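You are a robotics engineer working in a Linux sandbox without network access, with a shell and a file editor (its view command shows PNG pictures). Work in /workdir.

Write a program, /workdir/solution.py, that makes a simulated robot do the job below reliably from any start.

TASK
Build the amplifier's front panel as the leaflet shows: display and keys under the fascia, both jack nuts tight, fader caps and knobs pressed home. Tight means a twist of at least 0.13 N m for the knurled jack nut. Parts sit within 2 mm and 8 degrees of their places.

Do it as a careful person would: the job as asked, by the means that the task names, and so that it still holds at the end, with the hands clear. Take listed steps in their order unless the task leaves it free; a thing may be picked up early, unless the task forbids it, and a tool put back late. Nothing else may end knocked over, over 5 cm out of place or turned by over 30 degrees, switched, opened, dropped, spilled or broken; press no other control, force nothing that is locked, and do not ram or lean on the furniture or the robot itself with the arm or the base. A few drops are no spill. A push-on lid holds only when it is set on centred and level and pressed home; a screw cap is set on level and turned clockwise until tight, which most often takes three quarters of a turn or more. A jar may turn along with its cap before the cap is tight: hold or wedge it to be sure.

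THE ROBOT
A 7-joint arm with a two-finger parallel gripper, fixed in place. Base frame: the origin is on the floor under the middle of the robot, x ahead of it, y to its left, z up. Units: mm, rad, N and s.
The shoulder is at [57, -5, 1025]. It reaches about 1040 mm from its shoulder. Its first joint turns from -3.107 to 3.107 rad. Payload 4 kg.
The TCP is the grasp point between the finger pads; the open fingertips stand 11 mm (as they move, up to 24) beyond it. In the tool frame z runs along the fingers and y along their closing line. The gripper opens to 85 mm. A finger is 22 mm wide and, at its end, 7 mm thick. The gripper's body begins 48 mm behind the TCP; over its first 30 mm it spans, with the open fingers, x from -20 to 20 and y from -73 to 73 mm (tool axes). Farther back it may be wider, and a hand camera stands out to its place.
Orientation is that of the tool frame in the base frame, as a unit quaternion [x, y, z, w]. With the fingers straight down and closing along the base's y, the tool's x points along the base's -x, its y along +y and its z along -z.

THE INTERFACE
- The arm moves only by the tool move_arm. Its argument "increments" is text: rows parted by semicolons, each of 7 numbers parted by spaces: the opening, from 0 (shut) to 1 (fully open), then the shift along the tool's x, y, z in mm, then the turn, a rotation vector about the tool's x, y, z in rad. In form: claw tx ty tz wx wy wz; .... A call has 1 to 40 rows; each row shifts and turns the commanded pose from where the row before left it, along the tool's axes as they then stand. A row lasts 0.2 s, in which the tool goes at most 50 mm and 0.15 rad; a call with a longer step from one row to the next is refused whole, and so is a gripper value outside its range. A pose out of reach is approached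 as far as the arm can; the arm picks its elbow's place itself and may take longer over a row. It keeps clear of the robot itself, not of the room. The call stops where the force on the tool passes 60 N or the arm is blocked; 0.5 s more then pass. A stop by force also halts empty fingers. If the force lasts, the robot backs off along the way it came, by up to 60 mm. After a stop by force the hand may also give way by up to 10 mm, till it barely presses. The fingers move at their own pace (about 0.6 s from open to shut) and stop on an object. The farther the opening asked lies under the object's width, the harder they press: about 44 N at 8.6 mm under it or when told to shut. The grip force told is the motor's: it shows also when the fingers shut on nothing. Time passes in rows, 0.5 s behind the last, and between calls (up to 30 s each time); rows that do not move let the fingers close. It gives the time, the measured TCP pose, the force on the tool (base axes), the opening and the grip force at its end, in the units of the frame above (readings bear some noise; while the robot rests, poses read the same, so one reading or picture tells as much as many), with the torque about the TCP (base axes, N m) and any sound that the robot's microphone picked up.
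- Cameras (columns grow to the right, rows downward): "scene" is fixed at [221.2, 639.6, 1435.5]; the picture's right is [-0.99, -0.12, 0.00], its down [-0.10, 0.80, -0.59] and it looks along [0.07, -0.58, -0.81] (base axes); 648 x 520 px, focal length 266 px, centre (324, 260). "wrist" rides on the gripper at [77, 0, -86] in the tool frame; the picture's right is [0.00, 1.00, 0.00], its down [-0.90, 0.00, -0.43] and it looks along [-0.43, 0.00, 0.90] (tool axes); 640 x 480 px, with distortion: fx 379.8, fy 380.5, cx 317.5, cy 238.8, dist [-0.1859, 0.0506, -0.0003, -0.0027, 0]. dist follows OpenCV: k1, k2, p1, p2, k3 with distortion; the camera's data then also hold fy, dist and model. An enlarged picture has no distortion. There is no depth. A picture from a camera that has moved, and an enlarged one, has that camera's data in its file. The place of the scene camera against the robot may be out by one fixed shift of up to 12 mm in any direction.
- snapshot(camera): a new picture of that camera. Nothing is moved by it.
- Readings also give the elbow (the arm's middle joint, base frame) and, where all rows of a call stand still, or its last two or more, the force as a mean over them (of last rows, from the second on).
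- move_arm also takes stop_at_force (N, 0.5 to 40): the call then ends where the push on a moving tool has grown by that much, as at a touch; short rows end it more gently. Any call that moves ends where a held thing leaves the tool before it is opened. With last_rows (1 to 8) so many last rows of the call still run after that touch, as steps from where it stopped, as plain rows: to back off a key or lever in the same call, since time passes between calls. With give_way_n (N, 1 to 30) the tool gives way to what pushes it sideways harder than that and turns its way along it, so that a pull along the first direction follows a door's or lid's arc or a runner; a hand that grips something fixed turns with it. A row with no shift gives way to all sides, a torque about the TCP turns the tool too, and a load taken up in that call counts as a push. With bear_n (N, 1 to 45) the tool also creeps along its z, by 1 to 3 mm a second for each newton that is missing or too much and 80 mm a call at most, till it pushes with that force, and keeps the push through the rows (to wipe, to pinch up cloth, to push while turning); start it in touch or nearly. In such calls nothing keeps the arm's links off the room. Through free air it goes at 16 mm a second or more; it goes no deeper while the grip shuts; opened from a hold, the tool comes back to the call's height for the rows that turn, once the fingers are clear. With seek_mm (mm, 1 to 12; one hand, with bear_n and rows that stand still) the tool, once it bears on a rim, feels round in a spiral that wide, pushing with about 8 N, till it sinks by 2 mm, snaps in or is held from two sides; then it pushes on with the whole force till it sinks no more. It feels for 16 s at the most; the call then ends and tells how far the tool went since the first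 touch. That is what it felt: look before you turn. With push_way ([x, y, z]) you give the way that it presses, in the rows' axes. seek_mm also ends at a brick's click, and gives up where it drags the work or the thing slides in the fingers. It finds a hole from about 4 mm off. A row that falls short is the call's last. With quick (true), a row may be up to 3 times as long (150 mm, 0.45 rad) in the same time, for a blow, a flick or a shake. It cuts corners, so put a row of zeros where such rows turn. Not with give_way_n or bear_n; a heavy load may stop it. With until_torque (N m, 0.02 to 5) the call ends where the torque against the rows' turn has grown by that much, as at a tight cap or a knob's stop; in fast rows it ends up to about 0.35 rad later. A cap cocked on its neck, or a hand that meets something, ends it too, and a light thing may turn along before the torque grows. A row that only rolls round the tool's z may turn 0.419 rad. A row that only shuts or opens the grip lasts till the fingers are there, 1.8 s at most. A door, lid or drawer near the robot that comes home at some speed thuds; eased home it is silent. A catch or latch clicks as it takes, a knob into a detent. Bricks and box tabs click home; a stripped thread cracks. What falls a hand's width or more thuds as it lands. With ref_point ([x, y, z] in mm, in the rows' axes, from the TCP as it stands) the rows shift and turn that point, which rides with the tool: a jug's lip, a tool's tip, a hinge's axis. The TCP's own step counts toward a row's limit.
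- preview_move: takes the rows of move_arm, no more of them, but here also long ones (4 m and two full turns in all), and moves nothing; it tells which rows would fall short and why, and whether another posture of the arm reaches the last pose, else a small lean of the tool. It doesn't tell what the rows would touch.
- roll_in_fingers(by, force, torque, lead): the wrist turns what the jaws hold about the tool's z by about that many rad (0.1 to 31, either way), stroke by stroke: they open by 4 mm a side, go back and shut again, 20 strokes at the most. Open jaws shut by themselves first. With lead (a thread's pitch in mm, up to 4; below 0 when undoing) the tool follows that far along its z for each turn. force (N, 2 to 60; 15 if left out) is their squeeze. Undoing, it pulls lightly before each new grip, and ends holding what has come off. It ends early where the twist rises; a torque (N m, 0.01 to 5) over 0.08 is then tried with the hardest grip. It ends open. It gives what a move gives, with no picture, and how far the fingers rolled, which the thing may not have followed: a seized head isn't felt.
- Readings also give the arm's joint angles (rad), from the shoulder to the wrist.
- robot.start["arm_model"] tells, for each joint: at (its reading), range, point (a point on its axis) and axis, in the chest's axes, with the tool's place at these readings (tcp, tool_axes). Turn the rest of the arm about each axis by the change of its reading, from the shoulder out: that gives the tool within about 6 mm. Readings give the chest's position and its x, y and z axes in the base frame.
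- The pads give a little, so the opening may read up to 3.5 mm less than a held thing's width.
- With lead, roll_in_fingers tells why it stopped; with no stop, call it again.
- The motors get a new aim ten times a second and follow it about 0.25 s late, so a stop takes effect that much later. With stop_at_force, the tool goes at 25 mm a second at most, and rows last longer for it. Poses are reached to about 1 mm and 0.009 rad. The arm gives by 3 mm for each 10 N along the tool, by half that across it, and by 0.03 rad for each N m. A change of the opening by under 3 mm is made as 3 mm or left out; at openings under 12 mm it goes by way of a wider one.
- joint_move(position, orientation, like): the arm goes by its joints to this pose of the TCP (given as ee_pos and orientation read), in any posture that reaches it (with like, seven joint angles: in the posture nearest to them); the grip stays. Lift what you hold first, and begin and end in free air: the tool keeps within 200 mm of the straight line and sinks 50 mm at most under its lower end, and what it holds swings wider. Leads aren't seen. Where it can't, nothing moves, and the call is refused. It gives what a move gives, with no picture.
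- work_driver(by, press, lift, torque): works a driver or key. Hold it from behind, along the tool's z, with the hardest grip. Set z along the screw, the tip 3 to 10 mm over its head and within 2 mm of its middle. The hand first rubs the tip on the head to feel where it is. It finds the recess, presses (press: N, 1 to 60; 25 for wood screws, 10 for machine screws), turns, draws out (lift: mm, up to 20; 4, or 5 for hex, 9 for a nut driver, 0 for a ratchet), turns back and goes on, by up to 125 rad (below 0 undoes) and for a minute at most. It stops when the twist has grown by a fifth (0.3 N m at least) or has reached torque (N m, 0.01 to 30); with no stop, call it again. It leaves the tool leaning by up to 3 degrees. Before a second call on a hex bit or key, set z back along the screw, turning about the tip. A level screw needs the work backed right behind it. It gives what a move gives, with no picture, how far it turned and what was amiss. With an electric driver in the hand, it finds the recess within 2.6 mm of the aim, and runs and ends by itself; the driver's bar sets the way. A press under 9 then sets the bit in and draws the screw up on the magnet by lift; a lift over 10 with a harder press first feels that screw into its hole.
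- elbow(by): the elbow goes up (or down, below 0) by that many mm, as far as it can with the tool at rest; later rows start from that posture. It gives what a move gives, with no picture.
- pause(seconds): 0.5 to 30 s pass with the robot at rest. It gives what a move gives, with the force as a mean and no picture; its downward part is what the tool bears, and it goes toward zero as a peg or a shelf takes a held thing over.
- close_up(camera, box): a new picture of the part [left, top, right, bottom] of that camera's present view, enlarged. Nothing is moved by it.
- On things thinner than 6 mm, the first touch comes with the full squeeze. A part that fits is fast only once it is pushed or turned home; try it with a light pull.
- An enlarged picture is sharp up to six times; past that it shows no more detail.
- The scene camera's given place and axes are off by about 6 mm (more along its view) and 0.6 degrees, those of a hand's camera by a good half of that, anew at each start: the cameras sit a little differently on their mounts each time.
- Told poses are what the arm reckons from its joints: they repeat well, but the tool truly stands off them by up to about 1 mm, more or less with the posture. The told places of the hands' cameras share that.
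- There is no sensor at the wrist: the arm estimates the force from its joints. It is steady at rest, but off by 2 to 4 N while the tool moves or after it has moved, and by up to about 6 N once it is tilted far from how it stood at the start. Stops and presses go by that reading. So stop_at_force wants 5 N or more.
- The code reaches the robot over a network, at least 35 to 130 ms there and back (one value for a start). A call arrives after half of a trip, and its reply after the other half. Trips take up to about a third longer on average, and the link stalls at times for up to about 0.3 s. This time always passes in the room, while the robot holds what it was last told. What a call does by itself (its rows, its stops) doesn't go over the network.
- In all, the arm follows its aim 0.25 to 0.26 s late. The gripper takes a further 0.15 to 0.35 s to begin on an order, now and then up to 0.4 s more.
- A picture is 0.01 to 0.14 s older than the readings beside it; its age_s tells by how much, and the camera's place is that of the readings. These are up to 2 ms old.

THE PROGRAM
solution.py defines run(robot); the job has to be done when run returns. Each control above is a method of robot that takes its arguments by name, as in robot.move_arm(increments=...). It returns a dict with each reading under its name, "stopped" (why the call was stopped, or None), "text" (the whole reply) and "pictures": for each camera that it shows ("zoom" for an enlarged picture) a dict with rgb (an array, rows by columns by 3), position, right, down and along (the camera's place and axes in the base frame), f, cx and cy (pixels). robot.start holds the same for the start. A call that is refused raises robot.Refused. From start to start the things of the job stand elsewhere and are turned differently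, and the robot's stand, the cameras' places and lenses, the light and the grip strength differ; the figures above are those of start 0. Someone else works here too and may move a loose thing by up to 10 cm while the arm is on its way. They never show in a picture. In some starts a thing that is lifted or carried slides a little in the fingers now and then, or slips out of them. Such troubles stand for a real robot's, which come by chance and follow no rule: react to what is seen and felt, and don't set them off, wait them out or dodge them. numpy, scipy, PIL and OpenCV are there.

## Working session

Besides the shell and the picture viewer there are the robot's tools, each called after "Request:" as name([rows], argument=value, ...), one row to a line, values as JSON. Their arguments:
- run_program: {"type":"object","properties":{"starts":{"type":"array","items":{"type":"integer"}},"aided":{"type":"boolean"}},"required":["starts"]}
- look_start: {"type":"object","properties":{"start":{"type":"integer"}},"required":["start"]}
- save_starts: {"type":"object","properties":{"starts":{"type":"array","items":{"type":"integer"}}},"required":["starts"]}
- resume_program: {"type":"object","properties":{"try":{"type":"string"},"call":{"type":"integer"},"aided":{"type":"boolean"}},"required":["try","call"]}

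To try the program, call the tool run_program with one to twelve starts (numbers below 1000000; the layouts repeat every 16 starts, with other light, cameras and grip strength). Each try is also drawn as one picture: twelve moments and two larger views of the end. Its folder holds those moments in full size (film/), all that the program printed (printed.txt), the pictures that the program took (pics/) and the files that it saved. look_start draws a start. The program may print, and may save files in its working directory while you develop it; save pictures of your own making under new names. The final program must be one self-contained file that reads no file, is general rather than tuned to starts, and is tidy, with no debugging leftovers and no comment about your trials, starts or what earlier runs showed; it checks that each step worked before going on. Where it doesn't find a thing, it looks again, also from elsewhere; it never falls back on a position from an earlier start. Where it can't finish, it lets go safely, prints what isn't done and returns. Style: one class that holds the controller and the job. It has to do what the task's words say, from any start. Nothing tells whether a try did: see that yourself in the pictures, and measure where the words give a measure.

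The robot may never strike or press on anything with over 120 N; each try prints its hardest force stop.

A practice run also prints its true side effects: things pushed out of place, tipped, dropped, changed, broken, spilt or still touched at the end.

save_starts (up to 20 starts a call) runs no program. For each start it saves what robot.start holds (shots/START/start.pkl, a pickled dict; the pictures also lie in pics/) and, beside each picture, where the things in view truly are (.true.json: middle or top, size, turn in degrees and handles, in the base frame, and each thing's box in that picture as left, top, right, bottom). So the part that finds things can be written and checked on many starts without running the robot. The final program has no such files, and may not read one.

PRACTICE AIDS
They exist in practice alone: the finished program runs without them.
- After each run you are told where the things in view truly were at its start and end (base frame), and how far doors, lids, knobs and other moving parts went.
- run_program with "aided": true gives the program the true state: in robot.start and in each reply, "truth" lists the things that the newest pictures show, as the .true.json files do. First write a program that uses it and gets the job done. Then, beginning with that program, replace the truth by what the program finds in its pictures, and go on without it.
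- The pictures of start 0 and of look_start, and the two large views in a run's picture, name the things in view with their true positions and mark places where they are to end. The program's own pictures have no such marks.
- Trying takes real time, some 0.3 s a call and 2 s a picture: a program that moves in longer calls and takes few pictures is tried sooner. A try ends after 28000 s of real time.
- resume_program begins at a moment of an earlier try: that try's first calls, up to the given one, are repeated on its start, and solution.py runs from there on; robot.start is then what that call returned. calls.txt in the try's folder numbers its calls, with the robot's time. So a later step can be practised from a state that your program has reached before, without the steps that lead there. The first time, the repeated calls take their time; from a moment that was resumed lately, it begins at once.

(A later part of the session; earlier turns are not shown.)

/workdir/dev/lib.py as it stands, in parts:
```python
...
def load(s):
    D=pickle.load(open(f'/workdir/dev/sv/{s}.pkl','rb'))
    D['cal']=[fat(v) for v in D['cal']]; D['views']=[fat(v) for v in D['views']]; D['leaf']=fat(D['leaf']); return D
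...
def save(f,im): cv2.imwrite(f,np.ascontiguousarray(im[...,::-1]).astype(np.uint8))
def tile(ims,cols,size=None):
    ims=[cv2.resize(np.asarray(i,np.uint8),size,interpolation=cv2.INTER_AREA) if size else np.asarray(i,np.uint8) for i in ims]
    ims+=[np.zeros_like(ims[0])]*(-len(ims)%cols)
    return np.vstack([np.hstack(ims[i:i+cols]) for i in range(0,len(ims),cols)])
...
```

View /workdir/pics/o.png

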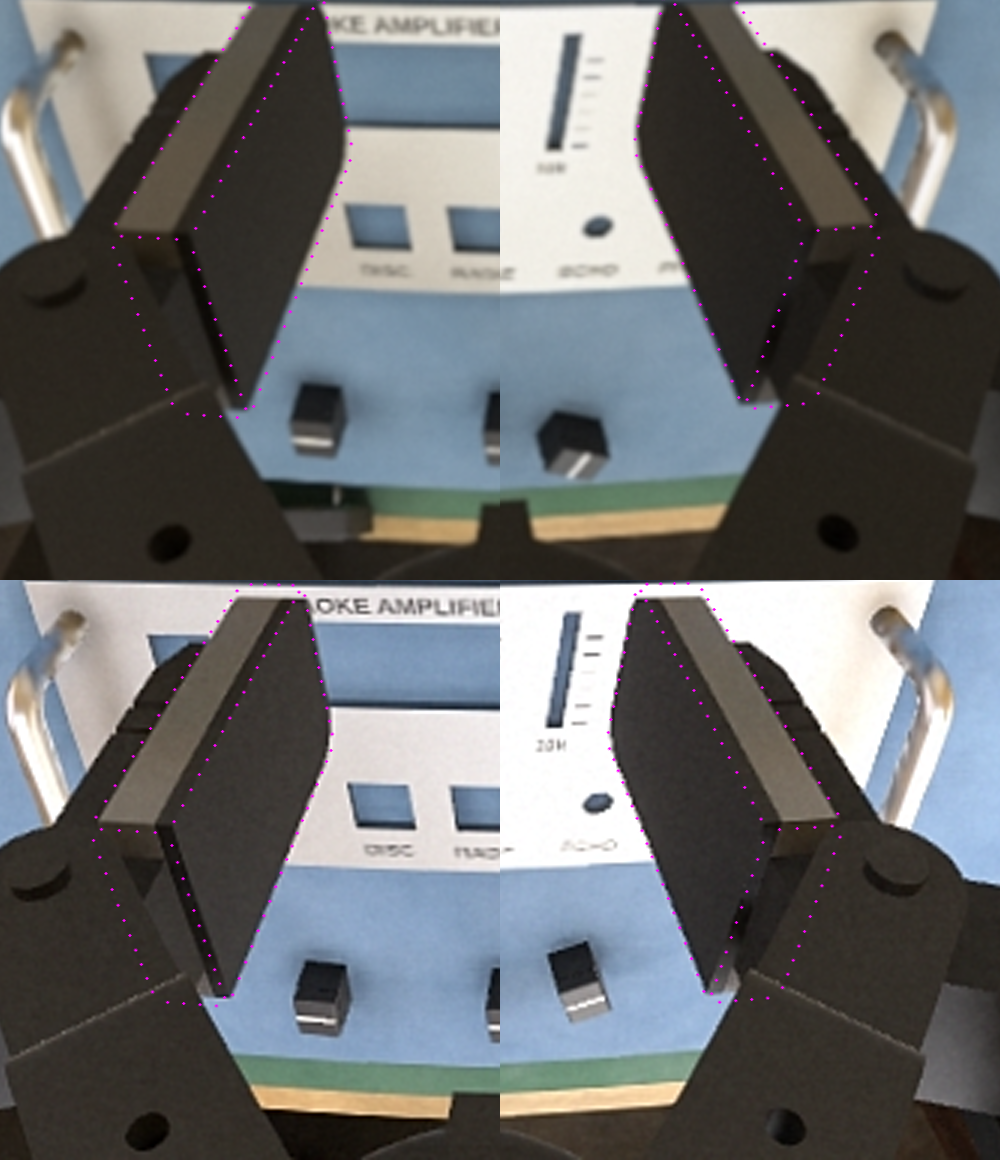

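```bash
cd /workdir; ls -la . dev dev/sv; cat dev/p1_geometry.py dev/p2_parts.py
```

```text
.:
total 60
drwxr-xr-x  7 agent agent  4096 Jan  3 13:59 .
drwxr-xr-x 22 root  root   4096 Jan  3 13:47 ..
drwxr-xr-x  3 agent agent  4096 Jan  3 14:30 dev
drwxr-xr-x  2 agent agent  4096 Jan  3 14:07 pics
drwxr-xr-x 18 agent agent  4096 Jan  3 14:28 runs
drwxr-xr-x 18 agent agent  4096 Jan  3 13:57 shots
-rw-r--r--  1 agent agent 28985 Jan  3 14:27 solution.py
drwxr-xr-x  3 agent agent  4096 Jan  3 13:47 start0

dev:
total 55956
drwxr-xr-x 3 agent agent     4096 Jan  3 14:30 .
drwxr-xr-x 7 agent agent     4096 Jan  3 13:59 ..
-rw-r--r-- 1 agent agent     3224 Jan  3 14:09 P_board.pkl
-rw-r--r-- 1 agent agent     2562 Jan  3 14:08 P_fascia.pkl
-rw-r--r-- 1 agent agent     3206 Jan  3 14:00 base.py
-rw-r--r-- 1 agent agent 29510746 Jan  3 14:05 data5.pkl
-rw-r--r-- 1 agent agent      950 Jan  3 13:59 e1.py
-rw-r--r-- 1 agent agent      908 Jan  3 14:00 e2.py
-rw-r--r-- 1 agent agent     2240 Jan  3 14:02 e3.py
-rw-r--r-- 1 agent agent      959 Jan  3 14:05 e4.py
-rw-r--r-- 1 agent agent     1364 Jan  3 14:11 e5.py
-rw-r--r-- 1 agent agent     3532 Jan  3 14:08 fit0.py
-rw-r--r-- 1 agent agent     1583 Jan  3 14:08 g1.py
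-rw-r--r-- 1 agent agent     2554 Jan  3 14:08 g2.py
-rw-r--r-- 1 agent agent     2114 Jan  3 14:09 g3.py
-rw-r--r-- 1 agent agent     1232 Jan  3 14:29 lib.py
-rw-r--r-- 1 agent agent      325 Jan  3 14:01 mont.py
-rw-r--r-- 1 agent agent     5495 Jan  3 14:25 p1_geometry.py
-rw-r--r-- 1 agent agent     3845 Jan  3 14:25 p2_parts.py
-rw-r--r-- 1 agent agent    10488 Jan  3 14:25 p3_vision.py
-rw-r--r-- 1 agent agent     8113 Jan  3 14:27 p4_arm.py
-rw-r--r-- 1 agent agent 13831733 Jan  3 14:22 parts0.pkl
-rw-r--r-- 1 agent agent 13831733 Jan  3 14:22 parts5.pkl
drwxr-xr-x 2 agent agent     4096 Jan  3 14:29 sv
-rw-r--r-- 1 agent agent      576 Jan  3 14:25 t1.py
-rw-r--r-- 1 agent agent      305 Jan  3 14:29 t2.py
-rw-r--r-- 1 agent agent      318 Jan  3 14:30 t3.py
-rw-r--r-- 1 agent agent     1583 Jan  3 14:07 vis0.py
-rw-r--r-- 1 agent agent     1044 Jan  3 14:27 x1.py

dev/sv:
total 113768
drwxr-xr-x 2 agent agent     4096 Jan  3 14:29 .
drwxr-xr-x 3 agent agent     4096 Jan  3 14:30 ..
-rw-r--r-- 1 agent agent 12940701 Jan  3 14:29 16.pkl
-rw-r--r-- 1 agent agent 12940387 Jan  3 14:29 17.pkl
-rw-r--r-- 1 agent agent 12941756 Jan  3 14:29 18.pkl
-rw-r--r-- 1 agent agent 12941735 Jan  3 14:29 19.pkl
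-rw-r--r-- 1 agent agent 12941756 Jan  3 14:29 20.pkl
-rw-r--r-- 1 agent agent 12941530 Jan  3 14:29 21.pkl
-rw-r--r-- 1 agent agent 12941843 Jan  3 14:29 22.pkl
-rw-r--r-- 1 agent agent 12941756 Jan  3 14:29 23.pkl
-rw-r--r-- 1 agent agent 12941756 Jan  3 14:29 9.pkl
"""Assemble the amplifier's front panel as its leaflet shows.

The hand camera does the measuring: edge models of the parts are fitted to its
pictures. The "panel frame" lies under the middle of the control board, on the
blue job board, with x to the right of the lettering and y to its top.
Lengths are in mm; poses are 4 x 4 matrices.
"""
import itertools
import math
from types import SimpleNamespace as Record

import cv2
import numpy as np
from scipy.optimize import least_squares
from scipy.spatial.transform import Rotation

PI = math.pi
UP = np.array([0.0, 0.0, 1.0])


# ---------------------------------------------------------------- rigid motions

def rigid(axes=np.eye(3), origin=(0, 0, 0)):
    pose = np.eye(4)
    pose[:3, :3], pose[:3, 3] = axes, origin
    return pose


def shift(x=0.0, y=0.0, z=0.0):
    return rigid(origin=(x, y, z))


def turn(x=0.0, y=0.0, z=0.0):
    return rigid(Rotation.from_rotvec([x, y, z]).as_matrix())


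def inverse(pose):
    return rigid(pose[:3, :3].T, -pose[:3, :3].T @ pose[:3, 3])


def carry(pose, points):
    return np.asarray(points, float) @ pose[:3, :3].T + pose[:3, 3]


def motion(six):
    return rigid(Rotation.from_rotvec(six[3:]).as_matrix(), six[:3])


def six_of(pose):
    return np.r_[pose[:3, 3], Rotation.from_matrix(pose[:3, :3]).as_rotvec()]


def heading(pose):
    return math.atan2(pose[1, 0], pose[0, 0])


def lean(pose):
    return math.acos(np.clip(pose[2, 2], -1, 1))


def wrap(angle, period=2 * PI):
    return (angle + period / 2) % period - period / 2


def unit(vectors):
    return vectors / (np.linalg.norm(vectors, axis=-1, keepdims=True) + 1e-9)


# ---------------------------------------------------------------- edge models
# A shape holds edge samples and convex hulls. An edge sample is a row of: point,
# tangent, the normals of its two faces, whether it shows only as a silhouette,
# and whether it is brighter outside (1), inside (-1) or either (0).

def oblong(x, y, length, width):
    return np.array([[-1, -1], [1, -1], [1, 1], [-1, 1]]) * [length / 2, width / 2] + [x, y]


def disc(x, y, diameter, sides=None):
    sides = sides or (12 if diameter < 12 else 32)
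    angle = np.arange(sides) * 2 * PI / sides
    return np.c_[np.cos(angle), np.sin(angle)] * diameter / 2 / math.cos(PI / sides) + [x, y]


def samples(start, end, face_a, face_b, pitch, smooth=0, sign=0):
    count = max(1, round(np.linalg.norm(end - start) / pitch))
    share = (np.arange(count) + 0.7) / (count + 0.4)
    rest = np.r_[unit(end - start), face_a, face_b, smooth, sign]
    return np.c_[start + share[:, None] * (end - start), np.tile(rest, (count, 1))]


def mark(outline, z, sign, pitch=3.0, facing=UP):
    """A line on a level face: a hole's rim or the border of a print."""
    corners = np.c_[outline, np.full(len(outline), z)]
    edges = [samples(a, b, facing, facing, pitch, sign=sign)
             for a, b in zip(corners, np.roll(corners, -1, 0))]
    return Record(edges=np.vstack(edges), hulls=[])


def prism(outline, foot, top, pitch=3.0, show="all", sign=0):
    """An upright convex body; show is "all" its edges, its "top" rim or "none"."""
    low = np.c_[outline, np.full(len(outline), foot)]
    high = low + (top - foot) * UP
    sides = unit(np.cross(np.roll(low, -1, 0) - low, UP))
    hull = np.vstack([np.c_[sides, (sides * low).sum(1)], [0, 0, 1, top], [0, 0, -1, -foot]])
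    edges = [np.zeros((0, 14))]
    for i in range(len(outline) if show != "none" else 0):
        edges.append(samples(high[i - 1], high[i], UP, sides[i - 1], pitch, sign=sign))
        if show == "all":
            edges.append(samples(low[i - 1], low[i], -UP, sides[i - 1], pitch))
            edges.append(samples(low[i], high[i], sides[i - 1], sides[i], pitch, len(outline) > 4))
    return Record(edges=np.vstack(edges), hulls=[hull])


def joined(*shapes):
    return Record(edges=np.vstack([s.edges for s in shapes]),
                  hulls=[h for s in shapes for h in s.hulls])


def moved(hulls, pose):
    normals = [h[:, :3] @ pose[:3, :3].T for h in hulls]
    return [np.c_[n, h[:, 3] + n @ pose[:3, 3]] for n, h in zip(normals, hulls)]


def hidden(points, eye, hulls):
    """Which points have one of the hulls between them and the eye."""
    result = np.zeros(len(points), bool)
    for hull in hulls:
        depth = hull[:, 3] - 0.15 - points @ hull[:, :3].T
        rate = (eye - points) @ hull[:, :3].T
        share = depth / np.where(np.abs(rate) < 1e-9, 1e-9, rate)
        enter = np.where(rate < -1e-9, share, 0).max(1).clip(0)
        leave = np.where(rate > -1e-9, share, 1).min(1).clip(None, 1)
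        result |= enter < leave
    return result


def facing(edges, eyes):
    """Which edge samples show from each of the eyes, apart from what hides them."""
    a, b = [eyes @ edges[:, i:i + 3].T > (edges[:, :3] * edges[:, i:i + 3]).sum(1) for i in (6, 9)]
    return np.where(edges[:, 12] > 0, a ^ b, a | b)


def tip_reach(opening):
    """How far the fingertips stand beyond the TCP at an opening."""
    return math.sqrt(57.5 ** 2 - (opening / 2 - 5.5) ** 2) - 33.3


def finger_hulls(opening):
    """Generous bounds of both fingers, in the tool frame."""
    tip, half = tip_reach(opening), opening / 2
    bodies = []
    for side in (-1, 1):
        bodies += [prism(oblong(0, side * (half + 8), 25, 16.4), tip - 40, tip + 1, show="none"),
                   prism(oblong(0, side * (half + 17), 42, 44), -60, tip - 35, show="none")]
    return joined(*bodies).hulls


# ---------------------------------------------------------------- the product

FRONT_ROW, BACK_ROW = -22.0, 20.0
KEY_PLACES = {"blue": (-82, FRONT_ROW), "green": (-56, FRONT_ROW), "yellow": (-30, FRONT_ROW),
              "white": (-4, FRONT_ROW), "red": (-124, BACK_ROW)}
TONE_PLACES = {"blue": (26, FRONT_ROW), "green": (56, FRONT_ROW), "red": (86, FRONT_ROW)}
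VOLUME_PLACE = (112, 19)
JACK_PLACES = ((-116, FRONT_ROW), (116, FRONT_ROW))
FADER_PLACES = ((-25, 26), (-1, 18), (23, 13), (47, 20), (71, 28))
DISPLAY_PLACE = (-74, BACK_ROW)
RAIL_TOP, STEM_TOP, SOCKET_TOP, JACK_TOP, LEVER_TOP, SHAFT_TOP = 35.8, 35.9, 31.0, 47.2, 49.9, 55.0
PLATE, HANDLE_X, HANDLE_Y, HANDLE_TOP = 2.0, 150.0, 32.0, 35.0


def board_shape():
    bodies = [prism(oblong(0, 0, 336, 104), 0, 8, 16, "top"),
              prism(oblong(0, 0, 300, 84), 8, 21, show="none"),
              prism(oblong(*DISPLAY_PLACE, 61, 14), 21, SOCKET_TOP, show="none")]
    for side in (-1, 1):
        bodies.append(prism(oblong(side * 150.5, 0, 9, 84), 8, RAIL_TOP, 8, "top"))
    for x, y in FADER_PLACES:
        bodies += [prism(oblong(x, BACK_ROW, 8.7, 39.8), 21, 31.8, 5, "top", -1),
                   prism(oblong(x, y, 1.8, 4.8), 31.8, LEVER_TOP, show="none")]
    for place in KEY_PLACES.values():
        bodies += [prism(oblong(*place, 13, 13), 21, 26.3, 5, "top"),
                   prism(oblong(*place, 3.9, 3.9), 26.3, STEM_TOP, 2, "top", -1)]
    for place in (*TONE_PLACES.values(), VOLUME_PLACE):
        bodies += [prism(disc(*place, 15.2, 16), 21, 35.6, show="top", sign=-1),
                   prism(disc(*place, 6), 35.6, SHAFT_TOP - 1, show="none"),
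                   mark(disc(*place, 4.15, 8), SHAFT_TOP, -1)]
    for place in JACK_PLACES:
        bodies += [prism(oblong(*place, 15.9, 15.9), 21, RAIL_TOP, 5, "top"),
                   prism(disc(*place, 9.4), RAIL_TOP, JACK_TOP - 0.5, show="none"),
                   mark(disc(*place, 5.8), JACK_TOP, 1)]
    return joined(*bodies)


def fascia_shape():
    holes = [oblong(*place, 15.6, 15.6) for place in KEY_PLACES.values()]
    holes += [oblong(x, BACK_ROW, 4.2, 33.8) for x, _ in FADER_PLACES]
    holes += [disc(*place, 7.6) for place in (*TONE_PLACES.values(), VOLUME_PLACE)]
    holes += [disc(*place, 10.8) for place in JACK_PLACES] + [oblong(*DISPLAY_PLACE, 68.2, 24.2)]
    bodies = [mark(oblong(0, 0, 320, 88), PLATE, 0, 5)] + [mark(h, PLATE, 0, 4) for h in holes]
    for side in (-1, 1):
        x = side * HANDLE_X
        bodies += [prism(oblong(x, 0, 9, 73), HANDLE_TOP - 9, HANDLE_TOP, show="none")]
        bodies += [prism(disc(x, y, 9), PLATE, HANDLE_TOP, show="none") for y in (-HANDLE_Y, HANDLE_Y)]
    return joined(*bodies)


BOARD, FASCIA = board_shape(), fascia_shape()

# Each kind of loose part stands on z = 0 of its own frame. symmetry is the turn
# about z that leaves it the same (0: any).
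KEY = Record(name="key cap", size=(14, 14, 18), symmetry=PI / 2, shape=joined(
    prism(oblong(0, 0, 17, 17), 0, 1.5, 2), prism(oblong(0, 0, 14, 14), 1.5, 17.9, 2)))
NUT = Record(name="jack nut", size=(18, 18, 9), symmetry=0, shape=joined(
    prism(disc(0, 0, 17.4), 0, 9), mark(disc(0, 0, 10.2, 24), 9, 1)))
FADER = Record(name="fader cap", size=(12, 16, 14), symmetry=PI, shape=joined(
    prism(oblong(0, 0, 12, 16), 0, 13.9, 2), mark(oblong(0, 0, 11, 1.6), 14.1, -1, 1.5)))
TONE = Record(name="tone knob", size=(18, 18, 19), symmetry=0, shape=joined(
    prism(disc(0, 0, 17.8), 0, 16), prism(disc(0, 0, 14.6), 16, 19, show="top")))
VOLUME = Record(name="volume knob", size=(32, 32, 20), symmetry=0, shape=joined(
    prism(disc(0, 0, 31.6), 0, 20)))
DISPLAY = Record(name="display", size=(66, 22, 17), symmetry=2 * PI, shape=joined(
    prism(oblong(0, 0, 65.8, 21.8), 9, 16.9), mark(oblong(0, 0, 62, 18), 17, 1),
    *[prism(disc(x, 0, 2), 0, 9) for x in (-25, 25)]))
```

```bash
cd /workdir; cat dev/p3_vision.py dev/p4_arm.py dev/x1.py dev/lib.py dev/mont.py
```

```text
# ---------------------------------------------------------------- pictures

def view_of(picture):
    """A picture with its lens and the pose of its camera, as the robot tells it."""
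    axes = np.array([picture["right"], picture["down"], picture["along"]], float).T
    told = rigid(Rotation.from_matrix(axes).as_matrix(), picture["position"])
    return Record(rgb=np.asarray(picture["rgb"], np.float32), told=told, camera=told, hand=[],
                  focal=np.array([picture["f"], picture.get("fy") or picture["f"]], float),
                  centre=np.array([picture["cx"], picture["cy"]], float),
                  dist=picture.get("dist"), cache={})


def pixels(view, seen):
    """Where points, given in the camera's frame, fall in the picture."""
    depth = np.maximum(seen[..., 2], 1.0)
    x, y = np.clip(seen[..., 0] / depth, -2, 2), np.clip(seen[..., 1] / depth, -2, 2)
    if view.dist is not None:
        k1, k2, p1, p2, k3 = (float(k) for k in view.dist)
        r2 = x * x + y * y
        gain = 1 + r2 * (k1 + r2 * (k2 + r2 * k3))
        x, y = (x * gain + 2 * p1 * x * y + p2 * (r2 + 2 * x * x),
                y * gain + 2 * p2 * x * y + p1 * (r2 + 2 * y * y))
    return np.stack([x * view.focal[0] + view.centre[0], y * view.focal[1] + view.centre[1]], -1)


def project(view, points):
    return pixels(view, carry(inverse(view.camera), points))


def inside(view, spots, margin=0.0):
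    height, width = view.rgb.shape[:2]
    x, y = spots[..., 0], spots[..., 1]
    return (x >= margin) & (x <= width - 1 - margin) & (y >= margin) & (y <= height - 1 - margin)


def blurred(view, sigma):
    sigma = round(max(sigma, 0.7) * 4) / 4
    if sigma not in view.cache:
        view.cache[sigma] = cv2.GaussianBlur(view.rgb, (0, 0), sigma)
    return view.cache[sigma]


def sample(image, spots):
    spots = spots.astype(np.float32)
    return cv2.remap(image, spots[..., 0], spots[..., 1], cv2.INTER_LINEAR, None, cv2.BORDER_REPLICATE)


def colours_at(view, points):
    """The colours at an array (rows by columns) of points, and where the view holds them."""
    spots = project(view, points)
    clear = inside(view, spots, 1)
    if view.hand:
        clear[clear] = ~hidden(points[clear], view.camera[:3, 3], view.hand)
    return sample(view.rgb, spots), clear


def plan_grid(frame, xs, ys, z):
    x, y = np.meshgrid(xs, ys)
    return carry(frame, np.stack([x, y, np.full(x.shape, z)], -1))


# ---------------------------------------------------------------- fitting edge models

def visible_edges(shape, pose, view, blockers=()):
    edges = shape.edges[facing(shape.edges, carry(inverse(pose), view.camera[:3, 3]))]
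    points = carry(pose, edges[:, :3])
    hulls = moved(shape.hulls, pose) + view.hand + list(blockers)
    return edges[inside(view, project(view, points), 4) & ~hidden(points, view.camera[:3, 3], hulls)]


def match_edges(edges, pose, view, reach):
    """Search across each edge, by reach mm either way, for the picture's own edge."""
    seen = inverse(view.camera) @ pose
    points = carry(seen, edges[:, :3])
    spots = pixels(view, points)
    along = unit(pixels(view, carry(seen, edges[:, :3] + 0.3 * edges[:, 3:6])) - spots)
    across = np.c_[-along[:, 1], along[:, 0]]
    scale = view.focal[0] / points[:, 2]
    span = np.maximum(reach * scale, 1.6)
    image = blurred(view, np.median(span) / 5)
    steps = np.linspace(-1.25, 1.25, 21)
    line = spots[:, None] + (span[:, None] * steps)[..., None] * across[:, None]
    sideways = (along * np.maximum(0.5 * scale, 1)[:, None])[:, None]
    profile = sum(sample(image, line + k * sideways) for k in (-1, -0.5, 0, 0.5, 1)) / 5
    slope = profile[:, 2:] - profile[:, :-2]
    sign = edges[:, 13:14]
    strength = np.where(sign == 0, np.linalg.norm(slope, axis=2), slope.sum(2) * sign / 1.7)
    left, middle, right = strength[:, :-2], strength[:, 1:-1], strength[:, 2:]
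    merit = middle * ((middle >= left) & (middle >= right)) * np.exp(-0.6 * steps[2:-2] ** 2)
    best = (np.arange(len(edges)), merit.argmax(1))
    bend = np.minimum(left[best] - 2 * middle[best] + right[best], -1e-6)
    offset = (steps[2:-2][best[1]] + 0.0625 * (left[best] - right[best]) / bend) * span
    contrast = np.maximum(merit[best], 0) / np.maximum(0.25 * span / scale, 0.15)
    weight = np.where(merit[best] > 1.0, contrast / (contrast + 20), 0)
    return Record(points=edges[:, :3], target=spots + offset[:, None] * across, across=across,
                  scale=scale, weight=weight)


def fit(shape, pose, views, slack, reaches, blockers=(), mount_slack=None):
    """Refine a pose so that the shape's edges lie on those in the views.

    slack is the expected error of the pose along and about its own axes. With
    mount_slack the cameras of the views are corrected too, all in the same way.
    Gives the pose and the share of the shape's edges that the views bear out.
    """
    slack = np.r_[slack, np.zeros(6) if mount_slack is None else mount_slack]
    free = np.flatnonzero(slack)
    cameras = [view.camera for view in views]

    def unpack(x):
        full = np.zeros(12)
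        full[free] = x * slack[free]
        return pose @ motion(full[:6]), motion(full[6:])

    def misses(x):
        body, mount = unpack(x)
        return np.concatenate([
            ((pixels(view, carry(inverse(camera @ mount) @ body, m.points)) - m.target) * m.across).sum(1) / m.scale
            for view, camera, m in matches])

    x = np.zeros(len(free))
    body = pose
    for reach in reaches:
        shown = [(view, camera, visible_edges(shape, body, view, blockers)) for view, camera in zip(views, cameras)]
        matches = [(view, camera, match_edges(edges, body, view, reach)) for view, camera, edges in shown if len(edges)]
        if sum(len(m.weight) for _, _, m in matches) < 12:
            return Record(pose=body, support=0.0, count=0)
        trust = np.concatenate([m.weight for _, _, m in matches])
        miss = misses(x)
        slopes = np.stack([(misses(x + 1e-3 * e) - miss) / 1e-3 for e in np.eye(len(x))], 1)
        step = np.zeros(len(x))
        for spread in (0.8, 0.5, 0.35, 0.25, 0.25):
            weight = trust / (1 + ((miss + slopes @ step) / (spread * reach)) ** 2) ** 2 / (0.3 + 0.4 * reach) ** 2
            normal = slopes.T @ (slopes * weight[:, None]) + np.eye(len(x))
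            step = -np.linalg.solve(normal, slopes.T @ (weight * miss) + x)
        x = x + step
        body, mount = unpack(x)
        for view, camera in zip(views, cameras):
            view.camera = camera @ mount
    agree = (trust > 0.15) & (np.abs(misses(x)) < 0.5 * reaches[-1])
    return Record(pose=body, support=float(agree.mean()), count=int(agree.sum()))


def edge_scores(shape, poses, view, blur, most=160):
    """How well each of many poses puts the shape's edges on edges of the view, at a blur in mm."""
    seen = (inverse(view.camera) @ poses).astype(np.float32)
    eyes = -np.einsum("nji,nj->ni", seen[:, :3, :3], seen[:, :3, 3])
    edges = shape.edges[facing(shape.edges, eyes[::max(1, len(eyes) // 200)]).any(0)]
    edges = edges[::1 + len(edges) // most].astype(np.float32)
    sigma = max(1.0, blur * view.focal[0] / np.median(seen[:, 2, 3]))
    image = blurred(view, sigma)
    gx, gy = [cv2.Sobel(image, cv2.CV_32F, *d) * np.float32(sigma / 8) for d in ((1, 0), (0, 1))]
    maps = np.dstack([(gx * gx).sum(2), (gx * gy).sum(2), (gy * gy).sum(2), gx.sum(2), gy.sum(2)])
    height, width = maps.shape[:2]
    scores = []
    for first in range(0, len(seen), 2000):
        part = seen[first:first + 2000]
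        axes = part[:, :3, :3].transpose(0, 2, 1)
        points = edges[:, :3] @ axes + part[:, None, :3, 3]
        spots = pixels(view, points)
        tx, ty = np.moveaxis(unit(pixels(view, points + edges[:, 3:6] @ axes) - spots), -1, 0)
        xx, xy, yy, lx, ly = np.moveaxis(maps[np.rint(spots[..., 1]).astype(int).clip(0, height - 1),
                                              np.rint(spots[..., 0]).astype(int).clip(0, width - 1)], -1, 0)
        across = np.sqrt(np.abs(xx * ty * ty - 2 * xy * tx * ty + yy * tx * tx))
        along = np.sqrt(np.abs(xx * tx * tx + 2 * xy * tx * ty + yy * ty * ty))
        across = np.where(edges[:, 13] * (ly * tx - lx * ty) < 0, 0, across)
        merit = np.maximum(across - 1.5 * along, 0)
        shows = facing(edges, eyes[first:first + 2000])
        scores.append((merit / (merit + 8) * inside(view, spots) * shows).sum(1) / (shows.sum(1) + 5))
    return np.concatenate(scores)


def pose_grid(pose, xs, ys, turns=(0,), zs=(0,)):
    """Poses round this one: shifted along its own axes and turned about its z."""
    offsets = np.array(list(itertools.product(xs, ys, zs)), float)
    grid = np.repeat(np.array([turn(z=a) for a in turns]), len(offsets), 0)
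    grid[:, :3, 3] = np.tile(offsets, (len(turns), 1))
    return pose @ grid


def span(limit, step):
    return np.arange(-round(limit / step), round(limit / step) + 1) * step


# ---------------------------------------------------------------- finding things

BENCH_GUESS = 750.0


def bench_guess(views):
    """The rough panel frame: a brown circuit board on a big blue board, on wood."""
    cell = 6.0
    xs = ys = span(1260, cell)
    points = plan_grid(np.eye(4), xs, ys, BENCH_GUESS + 8)
    total, count = np.zeros(points.shape[:2], np.float32), np.zeros(points.shape[:2], np.float32)
    for view in views:
        rgb, clear = colours_at(view, points)
        clear &= carry(inverse(view.camera), points)[..., 2] > 100
        blueness = (rgb[..., 2] - rgb[..., 0]) / (rgb.sum(2) + 40)
        total += np.clip(blueness / 0.12 + 0.3, -1, 1) * clear
        count += clear
    blue = total / np.maximum(count, 1)
    x, y = np.meshgrid(span(480, cell), span(480, cell))
    best = (-np.inf, None)
    for angle in np.radians(np.arange(0, 360, 2)):
        u, v = x * math.cos(angle) + y * math.sin(angle), y * math.cos(angle) - x * math.sin(angle)
        pattern = np.where((abs(u) < 385) & (abs(v + 95) < 215), -2.0, 0.0)
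        pattern[(abs(u) < 360) & (abs(v + 95) < 170)] = 1
        pattern[(abs(u) < 170) & (v > -175) & (v < 55)] = 0
        pattern[(abs(u) < 150) & (abs(v) < 42)] = -4
        score = cv2.matchTemplate(blue, pattern.astype(np.float32), cv2.TM_CCORR)
        _, top, _, (column, row) = cv2.minMaxLoc(score)
        if top > best[0]:
            best = (top, shift(xs[column + len(x) // 2], ys[row + len(x) // 2], BENCH_GUESS) @ turn(z=angle))
    return best[1]


# ---------------------------------------------------------------- the arm

FULL_OPENING = 85.0
UPPER_ARM, FOREARM, HAND = 420.8, 314.4, 309.5
NEAR_REACH, FAR_REACH = 272.0, 716.0
DOWN = rigid(np.diag([-1.0, 1.0, -1.0]))


def pointing_down(yaw, pitch=0.0):
    """The tool's axes when its camera looks toward yaw; pitch swings the fingers toward the camera."""
    return turn(z=yaw) @ DOWN @ turn(y=pitch)


def increments(poses, claw):
    steps = [six_of(inverse(a) @ b) for a, b in zip(poses, poses[1:])]
    return "; ".join(" ".join(f"{value:.5f}" for value in (claw, *step)) for step in steps)


class PanelBuilder:
    """Controls the robot and does the job."""

    def __init__(self, robot):
        self.robot = robot
        self.reading = robot.start
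        self.aim = self.tool
        self.claw = min(1.0, robot.start["width"] / FULL_OPENING)
        joints = robot.start["arm_model"]["point"]
        self.shoulder = np.array([*joints[0][:2], joints[1][2]]) + robot.start["chest position"]
        self.lens = view_of(robot.start["pictures"]["wrist"])
        self.mounts = [inverse(self.tool) @ self.lens.told]
        self.mount_error = np.eye(4)
        self.panel = None

    # ------------------------------------------------------------ moving

    @property
    def tool(self):
        return rigid(Rotation.from_quat(self.reading["orientation"]).as_matrix(), self.reading["ee_pos"])

    def wrist_of(self, pose):
        return pose[:3, 3] - HAND * pose[:3, 2] - self.shoulder

    def roll_of(self, pose):
        """About the last joint's angle at a pose: 0 with the camera on the side away from the robot."""
        outward = unit(self.wrist_of(pose) * [1, 1, 0])
        sideways = np.cross(UP, outward)
        ahead = np.cross(pose[:3, 2], sideways)
        return math.atan2(pose[:3, 0] @ sideways, pose[:3, 0] @ ahead)

    def overreach(self, pose):
        """How far (mm) the wrist would lie too far out, or below 0 too close in."""
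        distance = np.linalg.norm(self.wrist_of(pose))
        return distance - np.clip(distance, NEAR_REACH, FAR_REACH)

    def leaned_into_reach(self, pose, pivot):
        axis = unit(np.cross(pivot - self.shoulder, UP))
        swing = shift(*pivot) @ turn(*(axis * 0.01 * np.sign(self.overreach(pose)))) @ shift(*-pivot)
        for _ in range(70):
            if self.overreach(pose) == 0:
                break
            pose = swing @ pose
        return pose

    def take_posture(self, pose):
        """Go to a pose by the joints, with the elbow straight over the line from shoulder to wrist."""
        x, y, z = wrist = self.wrist_of(pose)
        distance = np.linalg.norm(wrist)
        elbow = math.acos((distance ** 2 - UPPER_ARM ** 2 - FOREARM ** 2) / (2 * UPPER_ARM * FOREARM))
        upper = math.atan2(math.hypot(x, y), z) - math.asin(FOREARM * math.sin(elbow) / distance)
        hand = math.atan2(pose[:2, 2] @ unit(wrist[:2]), pose[2, 2]) % (2 * PI)
        like = [math.atan2(y, x), upper, 0.0, elbow, 0.0, hand - upper - elbow, self.roll_of(pose)]
        self.reading = self.robot.joint_move(position=pose[:3, 3].tolist(), like=like,
                                             orientation=Rotation.from_matrix(pose[:3, :3]).as_quat().tolist())
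        self.aim = pose

    def path(self, start, end, stride=30.0, swing=0.12):
        """Poses from start to end, on a line, rolling the way that the last joint allows."""
        bearings = [math.atan2(*self.wrist_of(pose)[1::-1]) for pose in (start, end)]
        yaw = self.roll_of(end) - self.roll_of(start) + wrap(bearings[1] - bearings[0])
        tilt = six_of(end @ inverse(turn(z=yaw) @ start))[3:]
        way = end[:3, 3] - start[:3, 3]
        count = max(1, math.ceil(max(np.linalg.norm(way) / stride, np.linalg.norm(tilt + yaw * UP) / swing)))
        return [rigid((turn(*tilt * t) @ turn(z=yaw * t) @ start)[:3, :3], start[:3, 3] + way * t)
                for t in np.arange(1, count + 1) / count]

    def follow(self, poses, **options):
        """Run through the poses; true if nothing stopped the arm."""
        for first in range(0, len(poses), 40):
            rows = [self.aim] + poses[first:first + 40]
            self.reading = self.robot.move_arm(increments=increments(rows, self.claw), **options)
            lag = six_of(inverse(rows[-1]) @ self.tool)
            astray = np.linalg.norm(lag[:3]) > 3 or np.linalg.norm(lag[3:]) > 0.03
            self.aim = self.tool if astray or self.reading["stopped"] or "bear_n" in options else rows[-1]
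            if self.reading["stopped"]:
                return False
        return not astray

    def move(self, *stations, stride=30.0, swing=0.12, **options):
        poses = [self.aim]
        for station in stations:
            poses += self.path(poses[-1], station, stride, swing)
        return self.follow(poses[1:], **options)

    def set_opening(self, opening):
        self.claw = float(np.clip(opening / FULL_OPENING, 0, 1))
        self.follow([self.aim])

    # ------------------------------------------------------------ looking

    @property
    def mount(self):
        """The hand camera's pose on the tool, as the robot tells it."""
        return self.mounts[0] @ motion(np.mean([six_of(inverse(self.mounts[0]) @ m) for m in self.mounts], 0))

    def look(self, point=None, width=None):
        """A picture of the hand camera: all of it, or so many mm round a point."""
        if point is None:
            picture = self.robot.snapshot(camera="wrist")["pictures"]["wrist"]
        else:
            seen = carry(inverse(self.tool @ self.mount @ self.mount_error), point)
            size = np.array(self.lens.rgb.shape[1::-1])
            half = size / 2 * min(1.0, self.lens.focal[0] * width / seen[2] / size[0])
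            middle = np.clip(pixels(self.lens, seen), half, size - half)
            box = [int(value) for value in (*(middle - half), *(middle + half))]
            picture = self.robot.close_up(camera="wrist", box=box)["pictures"]["zoom"]
        view = view_of(picture)
        self.mounts.append(inverse(self.tool) @ view.told)
        view.tool = view.told @ inverse(self.mount)
        view.camera = view.told @ self.mount_error
        view.hand = moved(finger_hulls(self.reading["width"]), view.tool)
        return view

    def viewpoint(self, point, distance, yaw=-PI / 2, pitch=0.0, roll=0.0):
        """A tool pose that shows a point of the panel frame clear of the fingers."""
        target = carry(self.panel, point)
        pose = rigid(self.panel[:3, :3]) @ pointing_down(yaw, pitch) @ turn(x=roll)
        pose[:3, 3] = target - carry(pose @ self.mount, unit(np.array([0, -0.18, 1])) * distance)
        return self.leaned_into_reach(pose, target)

    def find_panel(self):
        """Find the control board, first roughly and then by its edges."""
        views = [view_of(self.robot.start["pictures"]["scene"])]
        self.panel = bench_guess(views)
        self.take_posture(self.viewpoint((0, -60, 0), 400, pitch=0.15))
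        view = self.look()
        self.panel = bench_guess([view])
        poses = pose_grid(self.panel, span(30, 3), span(30, 3), span(0.05, 0.0125), span(20, 10))
        found = fit(BOARD, poses[edge_scores(BOARD, poses, view, 2.5).argmax()], [view],
                    (5, 5, 10, 0.005, 0.005, 0.02), (4, 3, 2, 1.5))
        self.panel = found.pose
        return found

    def calibrate(self):
        """Measure how the hand camera truly sits, from views of the control board."""
        views = []
        for yaw, pitch, roll in ((-PI, 0, 0), (-PI / 2, 0, 0.35), (-PI / 2, -0.4, 0), (-PI / 2, 0.3, 0),
                                 (-PI / 2, 0, -0.35), (0, 0, 0), (-PI / 2, 0, 0)):
            self.move(self.viewpoint((0, 0, 30), 190, yaw, pitch, roll))
            views.append(self.look())
        found = fit(BOARD, self.panel, views, (4, 4, 4, 0.005, 0.005, 0.01), (5, 4, 3, 2, 1.5, 1, 0.8),
                    mount_slack=(3, 3, 3, 0.008, 0.008, 0.008))
        self.panel, self.mount_error = found.pose, inverse(views[0].told) @ views[0].camera
        return found, views


import pickle
np.set_printoptions(precision=2, suppress=True, linewidth=200)
def slim(v):
    d=dict(vars(v)); d['rgb']=v.rgb.astype(np.uint8); d['cache']={}; return d
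def run(robot):
    b=PanelBuilder(robot)
    f=b.find_panel(); print('panel',six_of(b.panel),f.support,f.count,b.reading['joint angles'],b.roll_of(b.tool))
    f,cv=b.calibrate(); print('cal',six_of(b.panel)*[1,1,1,1e3,1e3,57.3],f.support,f.count,six_of(b.mount_error)*[1,1,1,1e3,1e3,1e3],b.reading['joint angles'])
    views=[]; truth=[]
    for x,y in ((260,-20),(260,-200),(0,-200),(0,-60),(-260,-20),(-260,-200)):
        ok=b.move(b.viewpoint((x,y,0),290,pitch=0.25))
        if not ok: print(b.reading['text'])
        views.append(b.look()); truth+=b.reading['truth']
    print(b.reading['joint angles'])
    b.move(b.viewpoint((0,170,80),300,pitch=0.9)); leaf=b.look()
    pickle.dump(dict(cal=[slim(v) for v in cv],views=[slim(v) for v in views],leaf=slim(leaf),panel=b.panel,err=b.mount_error,mount=b.mount,truth=truth+robot.start['truth']),open('data.pkl','wb'))
import pickle,json,time,glob,os
for _f in sorted(glob.glob('/workdir/dev/p[0-9]_*.py')): exec(compile(open(_f).read(),_f,'exec'))
np.set_printoptions(precision=2, suppress=True, linewidth=200)
def fat(d):
    v=Record(**d); v.rgb=v.rgb.astype(np.float32); v.cache={}; return v
def load(s):
    D=pickle.load(open(f'/workdir/dev/sv/{s}.pkl','rb'))
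    D['cal']=[fat(v) for v in D['cal']]; D['views']=[fat(v) for v in D['views']]; D['leaf']=fat(D['leaf']); return D
def draw(v,items,sc=1):
    im=cv2.resize(v.rgb.astype(np.uint8),None,fx=sc,fy=sc,interpolation=cv2.INTER_CUBIC)
    for shape,pose in items:
        e=visible_edges(shape,pose,v)
        for p in project(v,carry(pose,e[:,:3])):
            cv2.circle(im,(int(round((p[0]+.5)*sc*16-8)),int(round((p[1]+.5)*sc*16-8))),14,(255,0,255),-1,cv2.LINE_AA,4)
    return im
def save(f,im): cv2.imwrite(f,np.ascontiguousarray(im[...,::-1]).astype(np.uint8))
def tile(ims,cols,size=None):
    ims=[cv2.resize(np.asarray(i,np.uint8),size,interpolation=cv2.INTER_AREA) if size else np.asarray(i,np.uint8) for i in ims]
    ims+=[np.zeros_like(ims[0])]*(-len(ims)%cols)
    return np.vstack([np.hstack(ims[i:i+cols]) for i in range(0,len(ims),cols)])
S=np.array([1,1,1,1e3,1e3,1e3])
import sys
from PIL import Image
out=sys.argv[1]; cols=int(sys.argv[2]); fs=sys.argv[3:]
ims=[Image.open(f).convert('RGB') for f in fs]
w=max(i.width for i in ims); h=max(i.height for i in ims)
W=Image.new('RGB',(w*cols,h*((len(ims)+cols-1)//cols)))
for i,m in enumerate(ims): W.paste(m,((i%cols)*w,(i//cols)*h))
W.save(out)
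```

View /workdir/start0/pics/000_scene.png

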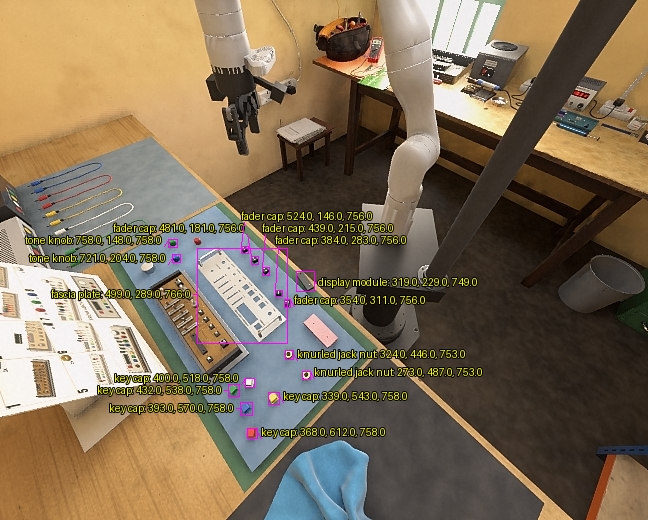

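```bash
cd /workdir; cat > dev/t4.py <<'E'
exec(open('/workdir/dev/lib.py').read())
ims=[]
for s in (9,16,17,18,19,20,21,22,23):
    D=load(s); ims.append(D['leaf'].rgb)
save('/tmp/a.png',tile(ims,3))
D=load(21)
save('/tmp/b.png',tile([v.rgb for v in D['views']],3))
print(D['truth'][:3])
print(set(t['name'] for t in D['truth']))
E
python dev/t4.py; ls runs runs/* | head -80; cat start0/pics/000_scene.json
```

```text
[{'name': 'fascia plate', 'centre': [529.0, 132.0, 766.0], 'size': [320.0, 88.0, 35.0], 'yaw': -51.0, 'tilt': 0, 'foot_top_z': [749.0, 784.0]}, {'name': 'display module', 'centre': [383.0, 434.0, 758.0], 'size': [66.0, 22.0, 17.0], 'yaw': 31.0, 'tilt': 0, 'foot_top_z': [749.0, 766.0]}, {'name': 'key cap', 'centre': [512.0, 389.0, 758.0], 'size': [17.0, 17.0, 18.0], 'yaw': -46.0, 'tilt': 0, 'foot_top_z': [749.0, 767.0]}]
{'front panel leaflet', 'fascia plate', 'knurled jack nut', 'key cap', 'fader cap', 'green signal lead', 'blue job board', 'volume knob', 'display module', 'control board', 'tone knob'}
runs:
002_start1
003_start5
004_start5
005_start5
006_start5
007_start0
007_start5
008_start9
009_start16
009_start17
009_start18
009_start19
009_start20
009_start21
009_start22
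009_start23

runs/002_start1:
pics

runs/003_start5:
calls.txt
film
film.png
pics
printed.txt
solution.py

runs/004_start5:
calls.txt
film
film.png
pics
printed.txt
solution.py

runs/005_start5:
calls.txt
data.pkl
film
film.png
pics
printed.txt
solution.py

runs/006_start5:
calls.txt
film
film.png
pics
printed.txt
solution.py

runs/007_start0:
calls.txt
data.pkl
film
film.png
pics
printed.txt
solution.py

runs/007_start5:
calls.txt
data.pkl
film
film.png
pics
printed.txt
solution.py

runs/008_start9:
calls.txt
data.pkl
film
film.png
pics
printed.txt
solution.py
{"position": [221.2, 639.6, 1435.5], "right": [-0.993, -0.1182, 0.0], "down": [-0.0955, 0.8026, -0.5888], "along": [0.0696, -0.5847, -0.8083], "f": 266.4, "cx": 324.0, "cy": 260.0, "age_s": 0.043}
```

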